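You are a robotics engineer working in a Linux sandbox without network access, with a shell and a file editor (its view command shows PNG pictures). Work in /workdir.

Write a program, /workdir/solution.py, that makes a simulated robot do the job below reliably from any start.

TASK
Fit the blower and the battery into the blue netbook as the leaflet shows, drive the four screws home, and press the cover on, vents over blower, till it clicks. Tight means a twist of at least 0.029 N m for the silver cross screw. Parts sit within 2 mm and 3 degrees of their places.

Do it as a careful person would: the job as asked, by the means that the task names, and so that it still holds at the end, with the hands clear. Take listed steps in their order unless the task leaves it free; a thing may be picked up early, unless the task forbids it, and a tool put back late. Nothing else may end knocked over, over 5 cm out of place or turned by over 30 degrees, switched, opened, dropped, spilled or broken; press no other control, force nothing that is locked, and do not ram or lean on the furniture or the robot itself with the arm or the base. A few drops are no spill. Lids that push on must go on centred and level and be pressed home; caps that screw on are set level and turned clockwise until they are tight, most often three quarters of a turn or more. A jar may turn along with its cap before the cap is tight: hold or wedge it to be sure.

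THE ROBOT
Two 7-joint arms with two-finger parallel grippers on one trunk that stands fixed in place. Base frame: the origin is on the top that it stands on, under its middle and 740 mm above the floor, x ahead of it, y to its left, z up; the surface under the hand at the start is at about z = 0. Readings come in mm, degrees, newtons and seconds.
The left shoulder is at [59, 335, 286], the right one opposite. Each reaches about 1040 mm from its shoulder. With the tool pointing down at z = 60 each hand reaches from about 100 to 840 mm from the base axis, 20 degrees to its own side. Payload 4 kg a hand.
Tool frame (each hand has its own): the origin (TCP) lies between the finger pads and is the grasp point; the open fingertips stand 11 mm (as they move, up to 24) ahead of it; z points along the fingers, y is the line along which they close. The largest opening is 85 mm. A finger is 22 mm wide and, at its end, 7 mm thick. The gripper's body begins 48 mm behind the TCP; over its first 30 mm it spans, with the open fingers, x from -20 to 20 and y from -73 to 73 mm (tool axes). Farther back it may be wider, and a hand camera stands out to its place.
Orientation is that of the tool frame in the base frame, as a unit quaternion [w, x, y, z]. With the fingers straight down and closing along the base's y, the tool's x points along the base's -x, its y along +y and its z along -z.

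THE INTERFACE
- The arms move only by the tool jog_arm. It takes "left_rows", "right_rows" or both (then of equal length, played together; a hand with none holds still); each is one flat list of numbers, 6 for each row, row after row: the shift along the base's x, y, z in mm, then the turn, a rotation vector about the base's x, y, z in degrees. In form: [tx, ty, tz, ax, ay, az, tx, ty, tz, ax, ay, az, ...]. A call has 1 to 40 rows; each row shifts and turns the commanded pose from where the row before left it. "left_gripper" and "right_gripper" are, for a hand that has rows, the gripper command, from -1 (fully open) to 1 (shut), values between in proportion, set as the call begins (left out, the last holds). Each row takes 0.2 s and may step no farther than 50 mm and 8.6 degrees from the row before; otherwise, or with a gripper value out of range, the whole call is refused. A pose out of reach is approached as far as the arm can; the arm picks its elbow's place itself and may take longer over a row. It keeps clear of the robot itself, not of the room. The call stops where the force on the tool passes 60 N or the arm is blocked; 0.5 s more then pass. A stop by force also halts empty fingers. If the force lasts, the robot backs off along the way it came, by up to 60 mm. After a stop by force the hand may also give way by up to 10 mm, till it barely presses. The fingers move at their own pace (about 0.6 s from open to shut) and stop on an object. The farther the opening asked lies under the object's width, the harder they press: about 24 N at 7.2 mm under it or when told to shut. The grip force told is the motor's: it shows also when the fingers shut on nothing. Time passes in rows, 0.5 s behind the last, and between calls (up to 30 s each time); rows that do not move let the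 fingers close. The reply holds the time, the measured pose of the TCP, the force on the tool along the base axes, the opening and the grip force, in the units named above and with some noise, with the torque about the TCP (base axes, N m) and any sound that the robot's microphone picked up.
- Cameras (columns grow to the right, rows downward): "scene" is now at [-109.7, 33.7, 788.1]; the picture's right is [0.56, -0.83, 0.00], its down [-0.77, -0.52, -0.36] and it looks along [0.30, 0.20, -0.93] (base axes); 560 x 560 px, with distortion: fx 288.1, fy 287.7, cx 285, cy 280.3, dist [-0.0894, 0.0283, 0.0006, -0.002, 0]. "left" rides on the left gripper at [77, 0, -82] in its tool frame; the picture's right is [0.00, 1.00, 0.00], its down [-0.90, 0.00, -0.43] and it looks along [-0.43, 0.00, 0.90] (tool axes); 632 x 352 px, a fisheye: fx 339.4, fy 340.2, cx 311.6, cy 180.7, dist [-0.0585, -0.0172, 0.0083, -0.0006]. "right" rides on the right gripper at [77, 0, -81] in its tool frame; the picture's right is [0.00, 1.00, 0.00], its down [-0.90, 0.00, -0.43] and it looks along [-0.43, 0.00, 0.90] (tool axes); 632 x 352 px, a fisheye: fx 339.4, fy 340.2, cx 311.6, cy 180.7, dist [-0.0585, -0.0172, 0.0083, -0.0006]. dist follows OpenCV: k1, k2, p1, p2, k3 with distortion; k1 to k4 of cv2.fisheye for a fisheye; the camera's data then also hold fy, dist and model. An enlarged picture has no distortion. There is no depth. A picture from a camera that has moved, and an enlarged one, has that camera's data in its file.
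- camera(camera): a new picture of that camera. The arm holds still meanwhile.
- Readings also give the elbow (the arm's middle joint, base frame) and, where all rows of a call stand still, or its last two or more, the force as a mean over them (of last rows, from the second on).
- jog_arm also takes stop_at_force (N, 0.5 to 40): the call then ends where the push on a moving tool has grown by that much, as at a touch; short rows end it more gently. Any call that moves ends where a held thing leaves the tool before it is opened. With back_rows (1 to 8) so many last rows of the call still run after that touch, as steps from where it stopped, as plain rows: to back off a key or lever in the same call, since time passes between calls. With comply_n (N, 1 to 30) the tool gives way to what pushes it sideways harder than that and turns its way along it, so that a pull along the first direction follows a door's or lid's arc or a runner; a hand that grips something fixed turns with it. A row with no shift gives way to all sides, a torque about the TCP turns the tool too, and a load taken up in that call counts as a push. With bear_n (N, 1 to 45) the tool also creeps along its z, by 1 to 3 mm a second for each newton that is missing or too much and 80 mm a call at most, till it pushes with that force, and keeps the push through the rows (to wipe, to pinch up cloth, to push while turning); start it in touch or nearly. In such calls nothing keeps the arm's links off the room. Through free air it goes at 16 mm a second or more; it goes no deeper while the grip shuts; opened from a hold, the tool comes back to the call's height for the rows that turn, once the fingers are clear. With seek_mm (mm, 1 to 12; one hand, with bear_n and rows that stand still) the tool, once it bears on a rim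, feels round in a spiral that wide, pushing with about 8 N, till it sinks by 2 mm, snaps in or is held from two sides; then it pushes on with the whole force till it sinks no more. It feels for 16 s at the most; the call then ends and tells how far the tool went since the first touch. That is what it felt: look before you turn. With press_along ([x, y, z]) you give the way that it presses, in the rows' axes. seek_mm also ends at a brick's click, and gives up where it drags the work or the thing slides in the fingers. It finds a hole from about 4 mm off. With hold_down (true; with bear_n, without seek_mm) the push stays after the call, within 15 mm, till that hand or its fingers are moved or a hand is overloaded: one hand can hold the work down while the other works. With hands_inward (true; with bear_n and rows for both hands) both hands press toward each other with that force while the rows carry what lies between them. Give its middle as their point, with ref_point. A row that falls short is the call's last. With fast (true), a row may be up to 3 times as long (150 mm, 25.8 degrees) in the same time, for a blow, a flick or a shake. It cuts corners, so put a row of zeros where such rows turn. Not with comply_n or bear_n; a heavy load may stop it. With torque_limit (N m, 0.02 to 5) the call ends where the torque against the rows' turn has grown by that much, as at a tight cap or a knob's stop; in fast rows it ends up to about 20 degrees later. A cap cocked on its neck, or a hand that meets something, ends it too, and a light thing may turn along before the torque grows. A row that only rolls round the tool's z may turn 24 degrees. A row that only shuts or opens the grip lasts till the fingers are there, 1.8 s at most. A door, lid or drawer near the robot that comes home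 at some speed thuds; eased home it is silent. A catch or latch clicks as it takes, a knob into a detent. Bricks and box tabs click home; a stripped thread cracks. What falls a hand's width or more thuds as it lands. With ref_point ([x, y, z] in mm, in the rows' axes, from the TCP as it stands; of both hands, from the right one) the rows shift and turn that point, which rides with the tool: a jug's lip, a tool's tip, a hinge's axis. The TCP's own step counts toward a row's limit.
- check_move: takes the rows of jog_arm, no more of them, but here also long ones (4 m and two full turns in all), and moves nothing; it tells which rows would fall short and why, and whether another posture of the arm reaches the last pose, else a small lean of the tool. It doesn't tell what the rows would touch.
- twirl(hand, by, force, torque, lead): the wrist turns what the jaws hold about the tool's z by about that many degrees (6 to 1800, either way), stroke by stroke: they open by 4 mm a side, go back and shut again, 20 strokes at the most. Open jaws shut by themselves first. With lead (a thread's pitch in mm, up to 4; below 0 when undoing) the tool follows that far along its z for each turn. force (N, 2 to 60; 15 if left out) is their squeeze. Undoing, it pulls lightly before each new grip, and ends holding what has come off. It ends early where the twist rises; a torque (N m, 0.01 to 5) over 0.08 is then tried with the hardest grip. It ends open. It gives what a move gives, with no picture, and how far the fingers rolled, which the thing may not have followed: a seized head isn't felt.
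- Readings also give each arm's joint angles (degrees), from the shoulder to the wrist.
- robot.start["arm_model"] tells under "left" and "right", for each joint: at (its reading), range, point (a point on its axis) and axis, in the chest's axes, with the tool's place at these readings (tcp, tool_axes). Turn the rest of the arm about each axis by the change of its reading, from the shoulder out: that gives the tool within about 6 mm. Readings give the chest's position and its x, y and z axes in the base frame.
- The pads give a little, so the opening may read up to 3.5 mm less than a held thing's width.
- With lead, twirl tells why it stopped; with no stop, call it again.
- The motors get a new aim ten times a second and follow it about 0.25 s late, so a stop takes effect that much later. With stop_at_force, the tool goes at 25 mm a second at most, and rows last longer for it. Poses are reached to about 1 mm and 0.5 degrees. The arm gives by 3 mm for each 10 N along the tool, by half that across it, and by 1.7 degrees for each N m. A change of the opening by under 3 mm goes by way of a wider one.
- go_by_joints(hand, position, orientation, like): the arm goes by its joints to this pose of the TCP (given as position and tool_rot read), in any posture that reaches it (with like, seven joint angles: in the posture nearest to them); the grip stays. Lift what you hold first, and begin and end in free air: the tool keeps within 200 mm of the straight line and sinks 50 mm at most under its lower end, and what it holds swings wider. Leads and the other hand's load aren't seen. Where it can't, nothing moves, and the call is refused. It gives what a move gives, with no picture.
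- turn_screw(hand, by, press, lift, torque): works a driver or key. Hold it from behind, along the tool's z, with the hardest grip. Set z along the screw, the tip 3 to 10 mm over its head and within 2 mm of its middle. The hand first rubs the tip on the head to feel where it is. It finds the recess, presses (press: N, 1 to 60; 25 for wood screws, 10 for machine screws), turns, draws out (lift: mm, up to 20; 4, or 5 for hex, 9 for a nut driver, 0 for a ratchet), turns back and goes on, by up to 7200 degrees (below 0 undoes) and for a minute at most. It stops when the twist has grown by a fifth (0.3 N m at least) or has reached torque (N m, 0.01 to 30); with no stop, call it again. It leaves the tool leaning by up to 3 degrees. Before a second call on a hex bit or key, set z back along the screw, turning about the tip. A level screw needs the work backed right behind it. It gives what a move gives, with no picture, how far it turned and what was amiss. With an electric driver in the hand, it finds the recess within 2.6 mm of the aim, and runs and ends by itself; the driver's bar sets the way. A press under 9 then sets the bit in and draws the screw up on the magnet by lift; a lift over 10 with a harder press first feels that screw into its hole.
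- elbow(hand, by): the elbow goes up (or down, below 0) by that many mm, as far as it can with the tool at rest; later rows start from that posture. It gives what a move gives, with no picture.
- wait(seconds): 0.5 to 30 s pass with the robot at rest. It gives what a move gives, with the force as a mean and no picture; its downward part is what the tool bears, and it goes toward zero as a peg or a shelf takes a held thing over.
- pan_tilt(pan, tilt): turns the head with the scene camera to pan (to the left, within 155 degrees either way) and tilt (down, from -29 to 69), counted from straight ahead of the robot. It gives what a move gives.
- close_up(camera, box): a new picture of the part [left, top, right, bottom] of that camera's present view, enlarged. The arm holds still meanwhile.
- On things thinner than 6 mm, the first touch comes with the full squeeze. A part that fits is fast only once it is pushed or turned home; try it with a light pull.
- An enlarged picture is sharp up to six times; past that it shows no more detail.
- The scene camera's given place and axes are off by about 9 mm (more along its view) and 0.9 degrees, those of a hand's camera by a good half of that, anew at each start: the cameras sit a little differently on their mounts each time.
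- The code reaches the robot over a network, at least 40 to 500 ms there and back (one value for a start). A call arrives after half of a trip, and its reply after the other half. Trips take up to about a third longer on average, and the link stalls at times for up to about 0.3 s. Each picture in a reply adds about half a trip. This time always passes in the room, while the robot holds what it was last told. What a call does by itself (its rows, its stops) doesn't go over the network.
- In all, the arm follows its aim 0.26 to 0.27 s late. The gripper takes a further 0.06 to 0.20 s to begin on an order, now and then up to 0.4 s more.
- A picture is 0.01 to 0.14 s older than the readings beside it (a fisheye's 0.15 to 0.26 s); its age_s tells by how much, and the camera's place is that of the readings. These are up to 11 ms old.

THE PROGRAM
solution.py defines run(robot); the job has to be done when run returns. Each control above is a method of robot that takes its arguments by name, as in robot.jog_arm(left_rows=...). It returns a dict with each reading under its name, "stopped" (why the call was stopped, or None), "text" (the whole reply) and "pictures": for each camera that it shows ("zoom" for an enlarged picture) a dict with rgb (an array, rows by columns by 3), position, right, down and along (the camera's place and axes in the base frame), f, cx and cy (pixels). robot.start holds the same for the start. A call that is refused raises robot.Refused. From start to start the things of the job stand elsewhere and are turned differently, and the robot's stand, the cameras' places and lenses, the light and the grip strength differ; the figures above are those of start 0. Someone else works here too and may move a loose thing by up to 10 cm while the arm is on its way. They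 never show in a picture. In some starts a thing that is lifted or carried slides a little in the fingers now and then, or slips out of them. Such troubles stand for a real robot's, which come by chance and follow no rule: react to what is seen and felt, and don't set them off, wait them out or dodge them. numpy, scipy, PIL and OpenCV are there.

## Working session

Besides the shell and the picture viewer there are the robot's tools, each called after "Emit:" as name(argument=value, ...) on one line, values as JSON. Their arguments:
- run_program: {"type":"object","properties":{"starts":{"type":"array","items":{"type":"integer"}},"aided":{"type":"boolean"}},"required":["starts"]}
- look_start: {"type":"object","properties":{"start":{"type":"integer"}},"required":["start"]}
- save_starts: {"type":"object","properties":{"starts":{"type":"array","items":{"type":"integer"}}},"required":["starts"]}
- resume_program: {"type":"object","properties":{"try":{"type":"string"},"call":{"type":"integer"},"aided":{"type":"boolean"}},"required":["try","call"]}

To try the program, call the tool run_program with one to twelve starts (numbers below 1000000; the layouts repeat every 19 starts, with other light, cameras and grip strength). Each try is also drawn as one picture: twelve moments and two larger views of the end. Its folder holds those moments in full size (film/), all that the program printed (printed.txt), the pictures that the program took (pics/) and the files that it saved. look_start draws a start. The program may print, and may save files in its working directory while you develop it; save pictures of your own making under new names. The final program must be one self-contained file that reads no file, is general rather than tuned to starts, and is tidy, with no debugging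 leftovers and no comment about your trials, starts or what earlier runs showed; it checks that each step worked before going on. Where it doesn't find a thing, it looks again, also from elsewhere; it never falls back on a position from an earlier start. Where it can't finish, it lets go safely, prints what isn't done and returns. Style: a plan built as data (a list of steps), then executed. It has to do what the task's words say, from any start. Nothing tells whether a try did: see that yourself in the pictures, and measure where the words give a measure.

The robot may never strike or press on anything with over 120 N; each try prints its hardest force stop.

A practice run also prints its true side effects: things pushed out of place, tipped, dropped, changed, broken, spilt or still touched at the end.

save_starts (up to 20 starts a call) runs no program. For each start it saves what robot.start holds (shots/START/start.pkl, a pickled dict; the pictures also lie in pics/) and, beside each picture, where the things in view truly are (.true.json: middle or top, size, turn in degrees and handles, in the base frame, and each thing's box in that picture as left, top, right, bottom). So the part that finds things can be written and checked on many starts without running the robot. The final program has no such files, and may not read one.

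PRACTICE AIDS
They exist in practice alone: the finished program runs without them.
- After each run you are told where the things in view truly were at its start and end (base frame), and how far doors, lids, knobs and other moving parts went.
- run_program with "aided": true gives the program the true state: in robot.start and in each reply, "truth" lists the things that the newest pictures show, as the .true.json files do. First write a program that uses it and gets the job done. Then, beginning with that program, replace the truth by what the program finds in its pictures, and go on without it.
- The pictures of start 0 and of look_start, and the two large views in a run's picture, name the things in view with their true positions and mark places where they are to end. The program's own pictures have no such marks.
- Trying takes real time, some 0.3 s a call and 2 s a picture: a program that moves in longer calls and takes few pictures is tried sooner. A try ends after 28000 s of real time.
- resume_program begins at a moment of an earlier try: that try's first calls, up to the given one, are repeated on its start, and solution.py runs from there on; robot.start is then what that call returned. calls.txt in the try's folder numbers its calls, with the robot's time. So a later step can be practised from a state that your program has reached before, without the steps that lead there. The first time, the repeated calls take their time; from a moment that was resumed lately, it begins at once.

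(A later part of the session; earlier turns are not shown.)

```bash
cd /workdir; sed -n '17,50p' runs/045_start115/trace.txt | cut -c1-220; echo ...; grep -n -B24 -A50 -m1 "not under the" runs/045_start115/trace.txt | grep -v "measure DRIVER"| cut -c1-200
```

```text
[58 p26 t73]   specks -> [[84.4, 182.2]]
[58 p26 t73]   specks -> [[367.8, -125.2] [291.5, -136.2]]
[58 p26 t73] STEP 1 bring the netbook within reach | screws [('ST', 287.0, -36.5, 0.0), ('ST', 371.2, -118.2, 0.0), ('ST', 292.0, -134.0, 0.0), ('ST', 84.4, 182.2, 0.0)] {}
[58 p26 t73]   driving right [224.8, 356.7, 22.0, -90.0, 0.0] -> Driving(Stance([224.8, 356.7, 128.0, -75.0, 0.0] [77.0, 69.0, 0.0, 22.0, -0.0, 90.0, 28.0] 27) 180)
[58 p26 t73]   driving right [267.8, 309.7, 22.0, -90.0, 0.0] -> Driving(Stance([267.8, 309.7, 128.0, -75.0, 0.0] [72.0, 60.0, 0.0, 41.0, -0.0, 79.0, 33.0] 34) 180)
[58 p26 t73]   driving right [267.8, 189.7, 22.0, -90.0, 0.0] -> Driving(Stance([267.8, 189.7, 128.0, -90.0, 0.0] [68.0, 43.0, 0.0, 77.0, -0.0, 60.0, 22.0] 34) 180)
[58 p26 t73]   driving right [224.8, 142.7, 22.0, -90.0, 0.0] -> Driving(Stance([224.8, 142.7, 128.0, -75.0, 0.0] [71.0, 36.0, 0.0, 90.0, -0.0, 53.0, 34.0] 34) 180)
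[58 p26 t73] STEP 2 fit the blower | screws [('ST', 287.0, -36.5, 0.0), ('ST', 371.2, -118.2, 0.0), ('ST', 292.0, -134.0, 0.0), ('ST', 84.4, 182.2, 0.0)] {}
[58 p26 t73]   best_grasp blower -> None
[62 p27 t82]   search BLOWER [p26] -> Fit([60.5, 216.7, 0.0, 98.8, 0.0] 0.97 0.95)
[62 p27 t82]   screw_heads -> [Head([95.5, 279.8, 0.0] 0.56 0.10) Head([61.9, 220.4, 0.0] 0.55 0.07) Head([65.0, 213.6, 0.0] 0.55 0.08) Head([59.9, 215.6, 0.0] 0.54 0.10) Head([53.7, 243.5, 0.0] 0.54 0.16) Head([122.2, 1
[62 p27 t82]   screw_heads -> [Head([53.7, 242.0, 8.0] 0.58 0.15) Head([61.6, 220.0, 8.0] 0.56 0.08) Head([64.9, 214.0, 8.0] 0.56 0.10) Head([60.1, 214.7, 8.0] 0.55 0.10) Head([77.3, 203.5, 8.0] 0.53 0.07) Head([82.3, 21
[62 p27 t82]   best_grasp blower -> None
[62 p27 t82]   best_grasp blower -> None
[62 p27 t82]   best_grasp screw 4 -> Grasp(right [0.0, 0.0, 30.6, -165.0, 0.0] [87.0, 46.0, 0.0, 92.0, 0.0, 41.0, -72.0] 34)
[62 p27 t82]   free_place screw 4 -> [100.0, 120.0, 0.0, 0.0, 0.0]
[62 p27 t82]   best_grasp screw 4 -> Grasp(right [0.0, 0.0, 30.6, -165.0, 0.0] [87.0, 46.0, 0.0, 92.0, 0.0, 41.0, -72.0] 34)
[65 p28 t88]   screws_in p27 [84.4, 182.2, 0.0] 16 -> []
[69 p29 t96]   screws_in p28 [84.4, 182.2, 0.0] 16 -> []
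[73 p30 t103]   screws_in p29 [84.4, 182.2, 0.0] 16 -> []
[73 p30 t103] TROUBLE Trouble('a screw is not where it was') at locate_screw < sight < pick < move_aside < pick < bring < fit_part
[73 p30 t103] STEP 3 raise the hand clear and empty it | screws [('ST', 287.0, -36.5, 0.0), ('ST', 371.2, -118.2, 0.0), ('ST', 292.0, -134.0, 0.0)] {}
[74 p30 t105]   jog {'right_gripper': -0.9953051643192488} [95.1, 137.6, 68.5, 104.9, 145.0] j3,7 [0.0, -14.0] open 85.2 [0.4, -0.5, 0.0] [0.01, -0.01, -0.02] 
[75 p30 t107] STEP 4 look for a missing screw | screws [('ST', 287.0, -36.5, 0.0), ('ST', 371.2, -118.2, 0.0), ('ST', 292.0, -134.0, 0.0)] {}
[78 p31 t111]   screws_in p30 [84.4, 182.2, 0.0] 42 -> []
[86 p35 t122]   specks -> [[-64.8, 203.2]]
[86 p35 t122] STEP 5 fit the blower | screws [('ST', 287.0, -36.5, 0.0), ('ST', 371.2, -118.2, 0.0), ('ST', 292.0, -134.0, 0.0), ('ST', -64.8, 203.2, 0.0)] {}
[86 p35 t122]   best_grasp blower -> None
[90 p36 t132]   search BLOWER [p35] -> Fit([60.6, 216.6, 0.0, 98.8, 0.0] 0.97 0.95)
[90 p36 t132]   screw_heads -> [Head([62.6, 213.3, 0.0] 0.55 0.11) Head([67.0, 218.1, 0.0] 0.55 0.09) Head([60.6, 219.4, 0.0] 0.55 0.09) Head([94.5, 279.5, 0.0] 0.55 0.16) Head([121.7, 176.1, 0.0] 0.54 0.10) Head([54.0, 
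[90 p36 t132]   screw_heads -> [Head([66.3, 217.7, 8.0] 0.56 0.09) Head([60.6, 219.2, 8.0] 0.56 0.08) Head([61.9, 213.5, 8.0] 0.56 0.10) Head([54.0, 241.6, 8.0] 0.54 0.29) Head([79.9, 207.1, 8.0] 0.52 0.03) Head([77.1, 2
[90 p36 t132]   best_grasp blower -> None
[90 p36 t132]   best_grasp blower -> Grasp(right [-5.5, 0.2, 24.9, 0.0, 16.0] [88.0, 44.0, 0.0, 104.0, -10.0, 16.0, -160.0] 13)
[90 p36 t132]   free_place blower -> [100.0, 80.0, 0.0, 143.8, 0.0]
...
302-[497 p119 t974]   hold screwdriver [0.4, 0.4, 106.0, -0.2, 179.4] -> None
303-[497 p119 t974]   screw_heads -> [Head([226.2, 356.6, 10.5] 0.89 0.40)]
304-[499 p119 t979]   jog {'bear_n': 6, 'torque_limit': 0.07, 'comply_n': 2} [226.6, 357.2, 19.5, 55.7, 0.4] j3,7 [9.0, -19.0] open 21.0 [0.2, 0.4, 0.9] [0.01, 0.0, -0.03] stopped in row 10 (right han
306-[505 p120 t987]   hold screwdriver [0.3, 0.5, 106.0, -0.2, 179.4] -> None
307-[505 p120 t987]   screw_heads -> [Head([226.1, 357.2, 10.5] 0.81 0.70)]
308-[507 p120 t991]   jog {'bear_n': 6, 'torque_limit': 0.07, 'comply_n': 2} [226.7, 357.1, 19.4, 50.8, 0.1] j3,7 [8.0, -24.0] open 21.0 [-0.3, 1.2, 1.2] [0.01, 0.03, -0.02] stopped in row 11 (right h
309-[511 p120 t997] STEP 23 drive the screw in hole 2 home | screws [] {0: 22.4, 1: 27.0, 2: 27.0, 3: 27.0}
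310-[511 p120 t997]   best_grasp screwdriver -> Grasp(right [0.0, 0.0, 106.0, 105.0, 0.0] [44.0, 28.0, 0.0, 110.0, 0.0, 42.0, -119.0] 35)
311-[511 p120 t997]   driving right [268.7, 309.2, 22.0, 0.0, 0.0] -> Driving(Stance([268.7, 309.2, 128.0, -75.0, 0.0] [72.0, 60.0, 0.0, 41.0, -0.0, 79.0, 33.0] 36) 180)
312-[511 p120 t997]   best_grasp screwdriver -> Grasp(left [0.0, 0.0, 106.0, -135.0, 0.0] [52.0, 35.0, 0.0, 96.0, 0.0, 49.0, -97.0] 26)
313-[511 p120 t997]   driving left [268.7, 309.2, 22.0, 0.0, 0.0] -> Driving(Stance([268.7, 309.2, 128.0, -120.0, 0.0] [6.0, 6.0, 0.0, 142.0, 0.0, 32.0, -66.0] 30) 180)
314-[511 p120 t997]   driving right [268.7, 309.2, 22.0, 0.0, 0.0] -> Driving(Stance([268.9, 309.7, 128.0, -75.2, 0.6] [72.0, 61.0, 0.0, 39.0, -0.0, 81.0, 33.0] 36) 180)
315-[511 p120 t997]   driving right [268.7, 309.2, 22.0, 0.0, 0.0] -> Driving(Stance([268.9, 309.7, 128.0, -75.2, 0.6] [72.0, 61.0, 0.0, 39.0, -0.0, 81.0, 33.0] 36) 180)
316-[514 p121 t1002]   measure NETBOOK [p120] -> Fit([285.8, 249.8, 0.0, -90.2, 0.0] 0.97 0.39)
318-[518 p122 t1006]   hold screwdriver [0.8, 0.9, 106.0, -0.2, 179.1] -> None
319-[524 p122 t1020]   feel [280.9, 296.6, 10.0, 105.0, 0.0] 12.20 -> 0.20
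320-[524 p122 t1020]   hold screwdriver [0.8, 0.9, 106.2, -0.2, 179.1] -> None
322-[527 p123 t1022]   hold screwdriver [0.3, 1.0, 106.2, -0.2, 179.3] -> None
324-[530 p124 t1025]   hold screwdriver [-0.1, 0.5, 106.2, -0.2, 179.5] -> None
325-[530 p124 t1025]   screw_heads -> []
326:[530 p124 t1025] TROUBLE Trouble('the screw is not under the screwdriver') at aim_at_screw < drive_screw
327-[530 p124 t1025] STEP 24 raise the hand clear and empty it | screws [] {0: 22.4, 1: 27.0, 2: 27.0, 3: 27.0}
328-[535 p125 t1033]   search FOOT [p124] -> Fit([356.3, -46.3, 0.0, -2.6, 0.0] 0.88 1.00)
330-[538 p126 t1038]   hold screwdriver [0.8, 1.0, 106.2, -0.2, 179.1] -> None
331-[542 p126 t1049]   feel [356.3, -46.3, 6.0, 0.0, 0.0] 42 -> 12.70
332-[543 p126 t1054]   jog {'bear_n': 5, 'seek_mm': 4, 'press_along': [0, 0, -1]} [355.6, -48.5, 5.7, -0.0, 0.7] j3,7 [1.0, -43.0] open 21.0 [0.5, 0.5, -0.4] [0.03, 0.0, 0.01] stopped in row 5 (right 
333-[543 p126 t1054]   hold screwdriver [1.5, -1.2, 106.2, -0.2, 179.1] -> None
334-[546 p126 t1058]   feel [356.3, -46.3, 6.0, 0.0, 0.0] 3.10 -> -0.19
335-[547 p126 t1059]   jog {'right_gripper': 0.295774647887324} [356.8, -47.9, 111.9, -0.2, 179.1] j3,7 [0.0, -42.0] open 29.9 [-0.3, 0.4, 1.6] [0.01, -0.01, -0.01] 
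336-[551 p127 t1066]   search FOOT [p126] -> Fit([355.0, -48.0, 0.0, 5.0, 0.0] 0.83 1.00)
337-[551 p127 t1066] STEP 25 drive the screw in hole 2 home | screws [] {0: 22.4, 1: 27.0, 2: 27.0, 3: 27.0}
338-[555 p128 t1074]   screw_heads -> [Head([268.6, 315.9, 15.0] 0.58 0.36)]
339-[558 p129 t1077]   search NETBOOK [p128] -> Fit([285.3, 249.3, 0.0, -90.2, 0.0] 0.89 0.80)
340-[561 p130 t1082]   screw_heads -> [Head([270.4, 310.6, 15.0] 0.50 0.17)]
341-[561 p130 t1082] TROUBLE Trouble("the screw doesn't stand in its hole") at check_hole < drive_screw
342-[561 p130 t1082] STEP 26 raise the hand clear and empty it | screws [] {0: 22.4, 2: 27.0, 3: 27.0}
343-[562 p130 t1084]   jog {'right_gripper': 0.08685446009389675} [253.3, 295.8, 96.8, 44.8, 167.0] j3,7 [-0.0, -36.0] open 38.9 [-0.1, 0.5, 0.1] [0.05, 0.0, 0.0] 
344-[563 p130 t1085] STEP 27 look for a missing screw | screws [] {0: 22.4, 2: 27.0, 3: 27.0}
345-[566 p131 t1088]   screws_in p130 [268.7, 309.5, 10.0] 42 -> [[SCREW_LIES [269.0, 313.3, 17.2, 92.3, 0.0]]]
346-[566 p131 t1088] STEP 28 stand stray screws on the table | screws [('LI', 269.0, 313.3, 17.2)] {0: 22.4, 2: 27.0, 3: 27.0}
347-[569 p132 t1092]   screws_in p131 [269.0, 313.3, 17.2] 16 -> [[SCREW_LIES [268.9, 312.9, 17.2, 94.1, 0.0]]]
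348-[569 p132 t1092]   best_grasp screw 8 -> Grasp(right [3.0, 0.0, 24.9, 180.0, 0.0] [72.0, 66.0, 0.0, 44.0, -0.0, 70.0, 22.0] 24)
349-[569 p132 t1092]   best_grasp screw 8 -> Grasp(right [-3.9, -1.1, 32.8, 15.0, 30.0] [59.0, 80.0, 0.0, 21.0, -26.0, 61.0, -121.0] 15)
350-[569 p132 t1092]   best_grasp screw 8 -> Grasp(right [0.0, 0.0, 30.6, -135.0, 0.0] [58.0, 66.0, 0.0, 47.0, -0.0, 68.0, 81.0] 28)
351-[569 p132 t1092]   best_grasp screw 8 -> Grasp(right [4.4, -2.5, 32.2, 150.0, 10.0] [61.0, 70.0, 0.0, 38.0, -1.0, 62.0, 4.0] 22)
352-[569 p132 t1092]   best_grasp screw 8 -> Grasp(right [0.0, 0.0, 30.6, -135.0, 0.0] [54.0, 56.0, 0.0, 69.0, -0.0, 55.0, 85.0] 28)
353-[569 p132 t1092]   best_grasp screw 8 -> Grasp(left [17.0, 0.0, 23.4, 0.0, 55.0] [-35.0, 58.0, 25.0, 130.0, -54.0, 68.0, -160.0] 3)
354-[569 p132 t1092]   best_grasp screw 8 -> Grasp(left [17.0, 0.0, 23.4, 0.0, 55.0] [-35.0, 58.0, 25.0, 130.0, -54.0, 68.0, -160.0] 3)
355-[576 p133 t1108]   search NETBOOK [p132] -> Fit([281.8, 249.2, 0.0, -90.2, 0.0] 0.78 0.99)
356-[587 p137 t1132]   search NETBOOK [p133] -> Fit([282.0, 248.9, 1.3, -90.2, 0.5] 0.89 0.89)
357-[587 p137 t1132]   search NETBOOK [p134] -> Fit([286.6, 253.4, 1.5, -90.0, 0.4] 0.95 0.96)
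358-[587 p137 t1132]   search NETBOOK [p135] -> Fit([288.6, 250.1, 1.2, -90.1, 0.5] 0.91 0.87)
359-[587 p137 t1132]   search NETBOOK [p136] -> Fit([289.3, 249.3, 1.8, -89.9, 0.4] 0.94 0.88)
360-[587 p137 t1132]   measure NETBOOK [p133 p134 p135 p136] -> Fit([285.7, 249.3, -0.9, -90.4, 0.0] 0.93 0.96)
361-[590 p138 t1138]   screws_in p137 [268.9, 312.9, 17.2] 16 -> [[SCREW_LIES [268.8, 312.8, 17.2, 95.0, 0.0]]]
362-[590 p138 t1138]   best_grasp screw 8 -> Grasp(left [17.0, 0.0, 23.4, -0.0, 55.0] [-72.0, 58.0, -25.0, 131.0, -23.0, 39.0, 159.0] 15)
363-[591 p138 t1140]   jog {'left_gripper': 0.647887323943662} [268.6, 347.4, 83.8, -90.1, 155.1] j3,7 [-2.0, 158.0] open 15.1 [-0.2, -0.5, -0.2] [-0.02, 0.0, 0.02] 
364-[597 p138 t1151]   lower_fingers SCREW_LIES [267.3, 329.7, 40.6, -85.0, 125.0] -> True
365-[598 p138 t1152]   jog {'left_gripper': 1.0} [267.6, 329.9, 42.4, -85.0, 125.0] j3,7 [-29.0, 153.0] open 7.3 [0.2, -0.1, -0.5] [-0.01, -0.02, 0.03] 
366-[598 p138 t1154]    TRUE silver cross screw [269.0, 314.0, 25.0] 0.0 63 
367-[599 p138 t1154]   hold screw 8 [-4.8, 0.0, 31.2, 180.0, 160.0] -> None
368-[600 p138 t1155]   take screw 8 -> True
369-[606 p138 t1173]   feel [380.0, 440.0, 0.0, 94.1, 0.0] 8 -> 0.08
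370-[606 p138 t1174]    TRUE silver cross screw [384.0, 439.0, 3.0] 97.0 75 
371-[607 p138 t1174]   jog {'left_gripper': 0.6173708920187793} [393.9, 444.9, 27.7, 19.3, 160.1] j3,7 [2.0, 1.0] open 16.1 [0.6, -0.3, 0.7] [-0.02, 0.01, 0.03] 
372-[608 p138 t1176] STEP 29 stand a screw in hole 2 | screws [('ST', 379.6, 439.7, 0.0)] {0: 22.4, 2: 27.0, 3: 27.0}
373-[608 p138 t1176]   best_grasp screw 8 -> Grasp(left [-1.3, 4.9, 32.2, 105.0, 10.0] [-27.0, 34.0, 0.0, 129.0, -32.0, 19.0, -67.0] 26)
374-[611 p139 t1181]   screws_in p138 [379.6, 439.7, 0.0] 16 -> [[SCREW_LIES [383.3, 438.7, 0.0, 6.7, 0.0]]]
375-[611 p139 t1181] TROUBLE Trouble("the screw 8 doesn't rest as it seemed to") at pick < set_screw
376-[611 p139 t1181] STEP 30 raise the hand clear and empty it | screws [('LI', 383.3, 438.7, 0.0)] {0: 22.4, 2: 27.0, 3: 27.0}
```

```bash
cd /workdir; wc -l src/*.py; cat build.sh; free -m; ls runs | tail -15
```

```text
    92 src/a_geometry.py
   178 src/b_models.py
   247 src/c_vision.py
   236 src/d_finding.py
   117 src/e_arms.py
   349 src/f_motion.py
   136 src/g_things.py
   366 src/h_bench.py
   350 src/i_handling.py
   361 src/j_fitting.py
    56 src/k_plan.py
  2488 total
#!/bin/sh
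cd /workdir; cat src/[a-y]_*.py "$@" > solution.py; python3 -m py_compile solution.py
               total        used        free      shared  buff/cache   available
Mem:            3984         357        3024          13         841        3627
Swap:              0           0           0
044_start111
044_start116
044_start118
045_start101
045_start102
045_start103
045_start104
045_start107
045_start109
045_start110
045_start111
045_start115
045_start116
045_start118
045_start119
```

```bash
cd /workdir; cat src/a_geometry.py src/b_models.py
```

```text
"""Fits a blower and a battery into a netbook, drives the battery's four screws home and presses the cover on.

Things are found by matching painted models to enlarged pictures, and measured by fitting the models' edges.
One arm works at a time, along routes that keep clear of everything seen. Each seat is felt for, and each
result is checked in a picture, by the twist or by the click. The plan is the list of steps at the end.

Lengths are in mm, angles in degrees and forces in N. A pose is a 4 x 4 matrix, in the base frame unless said
otherwise. A thing's own axes are called u and v where they are level; u runs along its length.
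"""

import contextlib
import itertools
from collections import Counter, namedtuple
from functools import partial
from operator import contains

import cv2
import numpy as np
from scipy.optimize import least_squares
from scipy.spatial.transform import Rotation


class Trouble(Exception):
    """Something that a step cannot put right by itself."""


# ---------------------------------------------------------------- frames

def frame(shift=(0, 0, 0), turn=(0, 0, 0)):
    """A 4 x 4 pose from a shift and a rotation vector."""
    pose = np.eye(4)
    pose[:3, :3] = cv2.Rodrigues(np.radians(np.array(turn, float)))[0]
    pose[:3, 3] = shift
    return pose


def flat(x=0.0, y=0.0, z=0.0, yaw=0.0):
    return frame((x, y, z), (0, 0, yaw))


def apply(pose, points):
    return np.asarray(points, float) @ pose[:3, :3].T + pose[:3, 3]


def inverse(pose):
    return np.linalg.inv(pose)


def turn_of(pose):
    return np.degrees(Rotation.from_matrix(pose[:3, :3]).as_rotvec())


def yaw_of(pose):
    return np.degrees(np.arctan2(pose[1, 0], pose[0, 0]))


def tilt_of(pose):
    return np.degrees(np.arccos(np.clip(pose[2, 2], -1, 1)))


def apart(a, b):
    """The level distance between two poses."""
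    return np.hypot(*(a - b)[:2, 3])


def length(vectors):
    return np.linalg.norm(vectors, axis=-1)


def unit(vectors):
    return vectors / np.maximum(length(vectors), 1e-9)[..., None]


def corners(*spans):
    return np.array(list(itertools.product(*spans)), float)


DOWN = frame(turn=(0, 180, 0))


class Box(namedtuple("Box", "pose half")):
    def corners(self):
        return apply(self.pose, corners(*[(-half, half) for half in self.half]))

    def distance(self, points):
        excess = np.abs(apply(inverse(self.pose), points)) - self.half
        return length(np.maximum(excess, 0)) + np.minimum(excess.max(-1), 0)


def box(pose, *spans):
    spans = np.array(spans, float)
    return Box(pose @ frame(spans.mean(1)), (spans[:, 1] - spans[:, 0]) / 2)

# ---------------------------------------------------------------- what the things look like

def disc(u, v, radius, start=0, end=360):
    angles = np.radians(np.arange(start, end + 1e-6, 15))
    return np.stack([u + radius * np.cos(angles), v + radius * np.sin(angles)], 1)


def rect(u0, u1, v0, v1, radius=0):
    centres = ((u1 - radius, v1 - radius), (u0 + radius, v1 - radius),
               (u0 + radius, v0 + radius), (u1 - radius, v0 + radius))
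    return np.vstack([disc(u, v, radius, 90 * i, 90 * i + 90) for i, (u, v) in enumerate(centres)])


def around(u, v, half):
    return rect(u - half, u + half, v - half, v + half)


# How a part stands out from what lies round it, as weights on red, green and blue.
LIGHTER, BLUER, GREENER = np.array([[.58, .58, .58], [-.75, -.2, .95], [-.5, 1, -.5]])
DARKER, WARMER, ANYHOW = -LIGHTER, -BLUER, np.zeros(3)
MAT, BLUE, BLACK = (95, 120, 100), (40, 75, 130), (45, 45, 47)
DARK, GREY, SILVER, WHITE = (70, 70, 72), (125, 125, 130), (155, 155, 162), (205, 205, 205)
COPPER, BRASS, GREEN = (160, 95, 55), (170, 135, 50), (35, 145, 55)

# A part is an outline at the height `top`; a solid one reaches down to `bottom`.
Part = namedtuple("Part", "outline top colour contrast bottom", defaults=(None, None))


class Model:
    """A thing as painted parts (to find it) and as points on their edges (to measure it)."""

    def __init__(self, parts, level, spacing, round_=False):
        self.parts, self.level, self.round = parts, level, round_
        outlines = np.vstack([part.outline for part in parts])
        self.radius = length(outlines).max()
        self.grain = self.radius / 400
        self.rasters = [self.raster(part.outline) for part in parts]
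        rows = []
        for index, part in enumerate(parts):
            if part.contrast is None:
                continue
            ring = np.vstack([part.outline, part.outline[:1]])
            run = np.r_[0, np.cumsum(length(np.diff(ring, axis=0)))]
            count = max(6, int(run[-1] / spacing))
            stations = (np.arange(count) + 0.5) * run[-1] / count
            before, points, after = (np.stack([np.interp(stations + ds, run, ring[:, i]) for i in (0, 1)], 1)
                                     for ds in (-0.4, 0, 0.4))
            for point, (du, dv), straight in zip(points, unit(after - before), length(after - before) > 0.78):
                if straight:
                    bottom = part.top if part.bottom is None else part.bottom
                    rows.append([*point, part.top, dv, -du, 0, bottom, index, *part.contrast])
        rows = np.array(rows)
        self.points, self.normals, self.bottoms = rows[:, :3], rows[:, 3:6], rows[:, 6]
        self.owners, self.contrasts = rows[:, 7].astype(int), rows[:, 8:]

    def raster(self, outline):
        image = np.zeros((803, 803), np.uint8)
        return cv2.fillPoly(image, [np.round(outline / self.grain + 401).astype(np.int32)], 1) > 0

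    def within(self, raster, points):
        column, row = np.moveaxis(np.clip(np.round(points[..., :2] / self.grain + 401), 0, 802).astype(int), -1, 0)
        return raster[row, column]

    def edges(self, eye):
        """The edge points as seen from `eye` (in the thing's axes), and which of them show."""
        points = self.points.copy()
        facing = np.sum(self.normals * (eye - points), 1) > 0
        points[facing, 2] = self.bottoms[facing]
        rays = eye - points
        shown = np.full(len(points), eye[2] > points[:, 2].max())
        outside = points + 0.5 * self.normals
        for index, (part, raster) in enumerate(zip(self.parts, self.rasters)):
            if part.bottom is None:
                continue
            for height in np.linspace(part.bottom, part.top, 3):
                rise = np.maximum(height - points[:, 2], 0)
                crossing = outside + rays * (rise / np.maximum(rays[:, 2], 1))[:, None]
                shown &= ~(self.within(raster, crossing) & (self.owners < index) & (part.top > points[:, 2] + 0.05))
        return points, shown

    def heights(self, points):
        """How high the thing is over these points, which are in its own axes."""
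        heights = np.full(points.shape[:-1], -np.inf)
        for part, raster in zip(self.parts, self.rasters):
            heights[self.within(raster, points)] = part.top
        return heights

    def painted(self, yaw, scale):
        """The thing from above, `scale` mm a pixel, and the pixels that belong to it or its edge."""
        half, fine = int(self.radius / scale) + 4, 3
        size = (2 * half + 1) * fine
        image, mask = np.full((size, size, 3), MAT, np.uint8), np.zeros((size, size), np.uint8)
        for part in self.parts:
            outline = part.outline @ flat(yaw=yaw)[:2, :2].T * fine / scale + (size - 1) / 2
            cv2.fillPoly(image, [np.round(outline).astype(np.int32)], part.colour)
            cv2.fillPoly(mask, [np.round(outline).astype(np.int32)], 1)
        image = cv2.resize(image, (2 * half + 1,) * 2, interpolation=cv2.INTER_AREA)
        return image, cv2.dilate(mask[1::fine, 1::fine], np.ones((5, 5), np.uint8))


HOLES = ((-107, -60), (-60, -17), (60, -17), (107, -60))
TABS = [(u, v + 50) for u, v in HOLES]

NETBOOK = Model([
    Part(rect(-139.9, 139.9, -94.9, 94.9, 6), 24, BLUE, BLUER, 4.5),
    Part(rect(-137.8, 137.8, -92.8, 92.8, 4), 23.6, BLACK, WARMER),
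    Part(rect(-137, 137, -92, 92), 10, BLACK),
    Part(rect(-133, 133, -89, 89), 10, GREY),
    Part(rect(-40, 133, 4, 88), 12.6, BLUE, BLUER),
    Part(rect(-110, -58, 75, 90), 20, COPPER),
    Part(rect(12, 44, 36, 68), 14.8, SILVER, LIGHTER),
    Part(np.array([(-58, 77), (-36, 77), (-20, 71), (-8, 57), (7, 48), (39, 48),
                   (39, 56), (9, 56), (-3, 63), (-15, 77), (-34, 85), (-58, 85)]), 18, COPPER),
    *[Part(rect(u - 9.5, u + 9.5, v - 1.5, v + 1.5), 15, DARK) for u in (-86.5, 86.5) for v in (-22, -78)],
    *[Part(rect(u - 1.5, u + 1.5, -44, -28), 15, DARK) for u in (-102, 102)],
    Part(rect(66, 88, 30, 74), 15, MAT),
    Part(rect(68.9, 85.1, 35.9, 62.1), 15.6, WHITE, LIGHTER),
    Part(rect(19.9, 40.1, 4.9, 11.1), 15.6, WHITE, LIGHTER),
    *[Part(rect(119.9, 135.1, v - 7.1, v + 7.1), 18.1, WHITE, LIGHTER) for v in (18, 42, 66)],
    *[Part(rect(u - 9, u + 9, -88, -29), 18, BLACK) for u in (-125, 125)],
    *[Part(disc(u, v, 4.2), 16.4, BRASS, WARMER) for u, v in HOLES],
], level=16, spacing=5)

BLOWER = Model([
    Part(rect(24, 35.7, -4.1, 6.1), 4.9, BLACK, DARKER, 4.3),
    Part(rect(-35.7, -16, -24.1, -13.9), 4.9, BLACK, DARKER, 4.3),
    Part(disc(30, 1, 2), 4.9, MAT),
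    Part(disc(-30, -19, 2), 4.9, MAT),
    Part(np.vstack([disc(0, -3, 24.45, 180, 360), [[24.45, 27.8], [-24.45, 27.8]]]), 8.2, SILVER, ANYHOW, 0.9),
    Part(disc(0, -3, 17.45), 8.3, DARK, DARKER),
    Part(disc(0, -3, 6.8), 9, WHITE, LIGHTER),
], level=8, spacing=2)

BATTERY = Model([
    *[Part(around(u, v, 7), 8, BLACK, DARKER, 7.2) for u, v in TABS],
    *[Part(disc(u, v, 2.25), 7.8, MAT, LIGHTER) for u, v in TABS],
    Part(rect(20.5, 39.5, 26, 34), 7, WHITE),
    Part(rect(-99.8, 99.8, -25.85, 25.85), 9, BLACK, DARKER, -0.5),
    Part(rect(58, 94.4, -3.35, 18.7), 9.7, WHITE, LIGHTER),
], level=10, spacing=3)

STRIPS = (73.7, -66.1)
COVER = Model([
    Part(rect(-139.9, 139.9, -94.9, 94.9, 8), 5.4, BLUE, BLUER, 3),
    *[Part(rect(u - 1.35, u + 1.35, v - 6.45, v + 6.45), 6.5, BLACK, DARKER)
      for u in np.linspace(-110.8, -58.8, 11) for v in (24, 40, 56)],
    Part(rect(-22, 60, -33, -4), 6, (45, 70, 110)),
    *[Part(rect(-109.7, 109.7, v - 4.9, v + 4.9, 2), 12.6, BLACK, WARMER, 7) for v in STRIPS],
], level=6, spacing=5)

DRIVER = Model([
    Part(disc(0, 0, 8.5), 39.7, GREEN, GREENER),
    Part(disc(0, 0, 8.6), 52, GREEN, None, 40.5),
    Part(disc(0, 0, 8.6), 127, GREEN, None, 52),
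], level=128, spacing=0.7, round_=True)

HANDLE = np.array([(-31, 5), (-26, 8.1), (-19, 8.5), (-8, 7.2), (2, 8.3), (15, 9.8), (34, 10.6), (46, 10.4),
                   (64.5, 9.3), (67, 4)])
LYING_DRIVER = Model([
    Part(rect(-64, -45, -2, 2), 10.6, SILVER, ANYHOW),
    Part(rect(-45, -31, -4.6, 4.6), 10.6, BLACK, DARKER),
    Part(np.vstack([HANDLE * (1, -1), HANDLE[::-1]]), 10.6, GREEN, ANYHOW),
    Part(rect(-14, 16, -7, 7), 10.6, DARK),
], level=10.6, spacing=3)

FOOT = Model([
    Part(disc(0, 0, 29.9), 5.2, BLACK, DARKER, 0.4),
    Part(disc(0, 0, 11), 39, BLACK, None, 5.2),
], level=4, spacing=3, round_=True)

SCREW = Model([Part(disc(0, 0, 3.05), 12, SILVER, ANYHOW)], level=12, spacing=0.5, round_=True)

LYING_SCREW = Model([
    Part(np.vstack([disc(-4.6, 0.65, 1.3, 90, 180), disc(-4.6, -0.65, 1.3, 180, 270), [(0.9, -1.95), (0.9, -3.5)],
                    disc(4.2, -0.9, 2.6, 270, 360), disc(4.2, 0.9, 2.6, 0, 90), [(0.9, 3.5), (0.9, 1.95)]]),
         3.2, SILVER, ANYHOW),
], level=3.2, spacing=0.5)
```

```bash
cd /workdir; cat src/c_vision.py
```

```text
# ---------------------------------------------------------------- pictures

class View:
    """An enlarged picture. `mount` is the shared correction of its camera's given place and axes."""

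    def __init__(self, picture, carrier, mount):
        self.rgb = picture["rgb"].astype(np.float32)
        self.f, self.centre = picture["f"], np.array([picture["cx"], picture["cy"]])
        self.carrier, self.mount, self.aim = carrier, mount, np.eye(4)
        self.aim[:3, :3] = carrier[:3, :3].T @ axes_of(picture)
        self.clear = (self.rgb.sum(-1) > 0).astype(np.uint8)
        self.clear[:2] = self.clear[-2:] = self.clear[:, :2] = self.clear[:, -2:] = 0

    @property
    def camera(self):
        return self.carrier @ frame(self.mount[:3], self.mount[3:]) @ self.aim

    def pixels(self, points):
        local = apply(inverse(self.camera), points)
        return self.centre + self.f * local[..., :2] / np.maximum(local[..., 2:], 1e-3)

    def ground(self, pixels, height):
        """Where the rays through these pixels meet the level plane at `height`."""
        camera, offsets = self.camera, (np.asarray(pixels, float) - self.centre) / self.f
        rays = offsets @ camera[:3, :2].T + camera[:3, 2]
        return camera[:3, 3] + rays * (height - camera[2, 3]) / np.minimum(rays[..., 2:], -0.05)

    def sample(self, points):
        """The colours at a grid of points, and where they are not hidden."""
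        pixels = np.clip(self.pixels(points), -9, 9999).astype(np.float32)
        return (cv2.remap(self.rgb, pixels, None, cv2.INTER_LINEAR),
                cv2.remap(self.clear, pixels, None, cv2.INTER_NEAREST) > 0)

    def hide(self, points):
        """Mark the convex body with these corners as part of the robot."""
        ahead = apply(inverse(self.camera), points)[:, 2] > 5
        if ahead.sum() > 2:
            hull = cv2.convexHull(np.clip(self.pixels(points[ahead]), -2e4, 2e4).astype(np.int32))
            cv2.fillConvexPoly(self.clear, hull, 0)


def axes_of(picture):
    left, _, right = np.linalg.svd(np.stack([picture["right"], picture["down"], picture["along"]], 1))
    return left @ right


def by_camera(views):
    return [list(own) for _, own in itertools.groupby(views, lambda view: id(view.mount))]


class Chart:
    """Pictures laid flat on a level plane. Columns run along x, rows along y.

    Where pictures overlap the sharpest counts, but the first picture's camera goes before others.
    """

    def __init__(self, views, low, high, height, scale):
        self.low, self.scale = np.array(low[:2], float), scale
        xs, ys = (np.arange(low[i], high[i], scale) for i in (0, 1))
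        self.rgb = np.zeros((len(ys), len(xs), 3), np.float32)
        self.views, self.height, self.source = views, height, np.full(self.rgb.shape[:2], -1)
        sharpness = np.zeros(self.rgb.shape[:2], np.float32)
        for index, view in enumerate(views):
            reach = view.ground(corners(*[(0, len(view.rgb))] * 2), height)[:, :2]
            (c0, r0), (c1, r1) = np.maximum(self.cell([reach.min(0), reach.max(0)]), 0).astype(int)
            grid = np.stack(np.broadcast_arrays(xs[c0:c1], ys[r0:r1, None], height), -1)
            if not grid.size:
                continue
            detail = view.f / length(grid - view.camera[:3, 3])
            sharp, view.rgb = view.rgb, cv2.GaussianBlur(view.rgb, (0, 0), max(0.3, 0.4 * scale * detail.mean()))
            colours, clear = view.sample(grid)
            view.rgb = sharp
            detail += 100 * (view.mount is views[0].mount)
            better = clear & (detail > sharpness[r0:r1, c0:c1])
            self.rgb[r0:r1, c0:c1][better] = colours[better]
            sharpness[r0:r1, c0:c1][better] = detail[better]
            self.source[r0:r1, c0:c1][better] = index
        self.seen = sharpness > 0

    def cell(self, points):
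        return (np.asarray(points, float)[..., :2] - self.low) / self.scale

    def place(self, cells):
        return self.low + np.asarray(cells, float) * self.scale

    def at(self, mask, points):
        column, row = np.moveaxis(np.clip(self.cell(points), 0, np.array(mask.shape[::-1]) - 1).astype(int), -1, 0)
        return mask[row, column]

    def filled(self, outline):
        hull = cv2.convexHull(np.round(self.cell(outline)).astype(np.int32))
        return cv2.fillConvexPoly(np.zeros(self.seen.shape, np.uint8), hull, 1) > 0

    def shadow(self, blocks):
        """The part of the chart in which these boxes show."""
        mask = np.zeros_like(self.seen)
        for index in np.unique(self.source[self.seen]):
            view, part = self.views[index], self.source == index
            for block in blocks:
                mask |= part & self.filled(view.ground(view.pixels(block.corners()), self.height))
        return mask


def shades(rgb):
    """Brightness and two colour differences; light and colour cast only add to them."""
    red, green, blue = np.moveaxis(np.log(np.asarray(rgb, np.float32) + 10), -1, 0)
    return np.stack([(red + green + blue) / 3, blue - red, green - (red + blue) / 2], -1)


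def peaks(score, spacing, count, least):
    """The highest separate peaks of a picture, as (column, row, value)."""
    score, found = score.copy(), []
    while len(found) < count and score.max() > least:
        row, column = np.unravel_index(score.argmax(), score.shape)
        found.append((column, row, score[row, column]))
        cv2.circle(score, (int(column), int(row)), int(spacing), float(least), -1)
    return found


def likely_poses(model, views, low, high, base, yaws=range(0, 360, 6), cells=32):
    """Level poses, within a rectangle of the table, at which the pictures resemble the model; the best first."""
    scale = model.radius / cells
    margin = (int(model.radius / scale) + 4) * scale
    chart = Chart(views, np.subtract(low, margin), np.add(high, margin + scale), base + model.level, scale)
    if not chart.seen.any():
        return []
    image = shades(chart.rgb)
    image[~chart.seen] = np.median(image[chart.seen], 0)
    image = cv2.GaussianBlur(image - image.mean((0, 1)), (0, 0), 0.8)
    found = []
    for yaw in (0,) if model.round else yaws:
        paint, mask = model.painted(yaw, scale)
        mask = (mask / mask.sum()).astype(np.float32)
        paint = cv2.GaussianBlur(shades(paint), (0, 0), 0.8)
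        paint -= np.einsum("ij,ijk->k", mask, paint)
        power = np.einsum("ij,ijk->", mask, paint ** 2)
        inner = np.s_[len(mask) // 2:-(len(mask) // 2), len(mask) // 2:-(len(mask) // 2)]
        spread = (cv2.filter2D((image ** 2).sum(-1), -1, mask) - (cv2.filter2D(image, -1, mask) ** 2).sum(-1))[inner]
        score = cv2.matchTemplate(image, paint * mask[..., None], cv2.TM_CCORR)
        score /= np.sqrt(power * (np.maximum(spread, 0) + 0.1 * power))
        found += [(value, flat(*(chart.place((column, row)) + margin), base, yaw))
                  for column, row, value in peaks(score, 16, 2, 0.25)]
    best = []
    for _, pose in sorted(found, key=lambda entry: -entry[0]):
        if all(apart(pose, other) > model.radius / 4 or pose[:2, 0] @ other[:2, 0] < 0.9 for other in best):
            best.append(pose)
    return best[:4]


Match = namedtuple("Match", "view shown points pixels across found offsets")
Fit = namedtuple("Fit", "pose score shown")


def match_edges(model, pose, view, reach):
    """For each edge point that shows, the strongest fitting edge within `reach` mm across it."""
    eye = view.camera[:3, 3]
    points, shown = model.edges(apply(inverse(pose), eye))
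    places, normals = apply(pose, points), model.normals @ pose[:3, :3].T
    tangents = np.cross(pose[:3, 2], normals)
    pixel = np.median(length(places - eye)) / view.f
    step = max(pixel * 0.7, reach / 12)
    count = int(np.ceil(max(reach, 2 * pixel) / step))
    offsets = np.arange(-count - 3, count + 4) * step
    lines = places[:, None] + offsets[:, None] * normals[:, None]
    samples = [view.sample(lines + side * step * tangents[:, None]) for side in (-1.5, 0, 1.5)]
    shown &= samples[1][1].all(1)
    colours = sum(sample[0] for sample in samples) / 3
    inward = cv2.filter2D(colours, -1, np.array([[0.5, 1, 0, -1, -0.5]]))[:, 2:-2]
    strength = np.where(model.contrasts.any(1)[:, None], np.sum(inward * model.contrasts[:, None], -1), length(inward))
    strength /= colours.mean((1, 2))[:, None] + 30
    middle, inner = strength[:, 1:-1], offsets[3:-3]
    ridges = (middle >= strength[:, :-2]) & (middle >= strength[:, 2:]) & (middle > 0.07)
    best = np.argmax(ridges * np.minimum(middle, 0.6) * np.exp(-(inner / inner[-1]) ** 2), 1)
    rows = np.arange(len(best))
    a, b, c = (strength[rows, best + i] for i in range(3))
    offset = inner[best] + step * np.clip(0.5 * (c - a) / np.maximum(2 * b - a - c, 1e-6), -1, 1)
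    edge = places + offset[:, None] * normals
    pixels = view.pixels(edge)
    across = unit(view.pixels(edge + tangents) - pixels)[:, ::-1] * (1, -1) * (length(edge - eye) / view.f)[:, None]
    slack = max(0.45, 1.2 * pixel)
    return Match(view, shown, points[shown], pixels[shown], across[shown] * 0.45 / slack,
                 ridges[rows, best][shown], offset[shown] / slack)


LEVEL = (10, 10, 0, 0, 0, 10)
LOOSE = (10, 10, 6, 4, 4, 10)
MOUNT_PLAY = (6, 6, 6, 0.6, 0.6, 0.6)


def measure(model, views, pose, reach, play=LEVEL, pivot=None, mount=None, seen=()):
    """Fit the model's edges to the pictures. The score is the share of edge points that agree.

    `play` is how far the pose may be off along and about the axes of `pivot`. With `mount`, that
    camera's correction is fitted too; `seen` are then the poses that the pictures show one by one.
    """
    pivot = pose if pivot is None else pivot
    rest, play = inverse(pivot) @ pose, np.array(play, float)

    def posed(values):
        if mount is not None:
            mount[:] = values[6:] * MOUNT_PLAY
        return pivot @ frame(values[:3] * play[:3], values[3:6] * play[3:]) @ rest

    def errors(values):
        trial = posed(values)
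        misses = np.concatenate([np.sum((m.view.pixels(apply(trial, m.points)) - m.pixels) * m.across, 1)[m.found]
                                 for m in matches]) / width
        return np.r_[misses / np.sqrt(1 + np.abs(misses)) / (1 + misses ** 2 / 16) ** 0.25, 0.7 * values]

    values = np.zeros(6) if mount is None else np.r_[np.zeros(6), mount / MOUNT_PLAY]
    for reach in np.geomspace(max(reach, 1), 0.8, 5):
        matches = ([match_edges(model, own, view, 1) for own, view in zip(seen, views)]
                   or [match_edges(model, posed(values), view, reach) for view in views])
        seen, width = (), reach / 3
        values = least_squares(errors, values, method="lm", diff_step=None, xtol=1e-4, max_nfev=120).x
    pose = posed(values)
    matches = [match_edges(model, pose, view, 0.8) for view in views]
    agree = np.concatenate([m.found & (np.abs(m.offsets) < 1) for m in matches])
    return Fit(pose, agree.sum() / (len(agree) + 4), np.any([m.shown for m in matches], 0).mean())


def convincing(fit):
    return fit.score > 0.6 and fit.shown > 0.2


def fit_lying(model, views, pose, reach, play=LOOSE):
    """Fit a thing that most likely lies level at the pose's height, but may not."""
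    level = measure(model, views, flat(*pose[:3, 3], yaw_of(pose)), reach)
    if model.round or level.score > 0.93:
        return level
    loose = max((measure(model, views, start, reach, play) for start in (pose, level.pose)), key=lambda fit: fit.score)
    return loose if loose.score > level.score + 0.04 else level


def search(model, views, low, high, base):
    """The best fit of the model within a rectangle of the table, or None. Each camera is asked by itself."""
    fits = []
    for own in by_camera(views):
        for rough in likely_poses(model, own, low, high, base):
            showing = [view for view in own if view.sample(apply(rough, model.points)[None])[1].mean() > 0.1]
            window = rough[:2, 3] + np.outer((-1, 1), (1, 1)) * model.radius / 16
            for pose in likely_poses(model, showing, *window, base, yaw_of(rough) + np.linspace(-4.5, 4.5, 7), 70)[:1]:
                fits.append(fit_lying(model, showing, pose, 2 + model.radius / 25))
                if fits[-1].score > 0.75 and fits[-1].shown > 0.7:
                    return fits[-1]
    return max(filter(convincing, fits), key=lambda fit: fit.score * min(fit.shown, 0.6), default=None)
```

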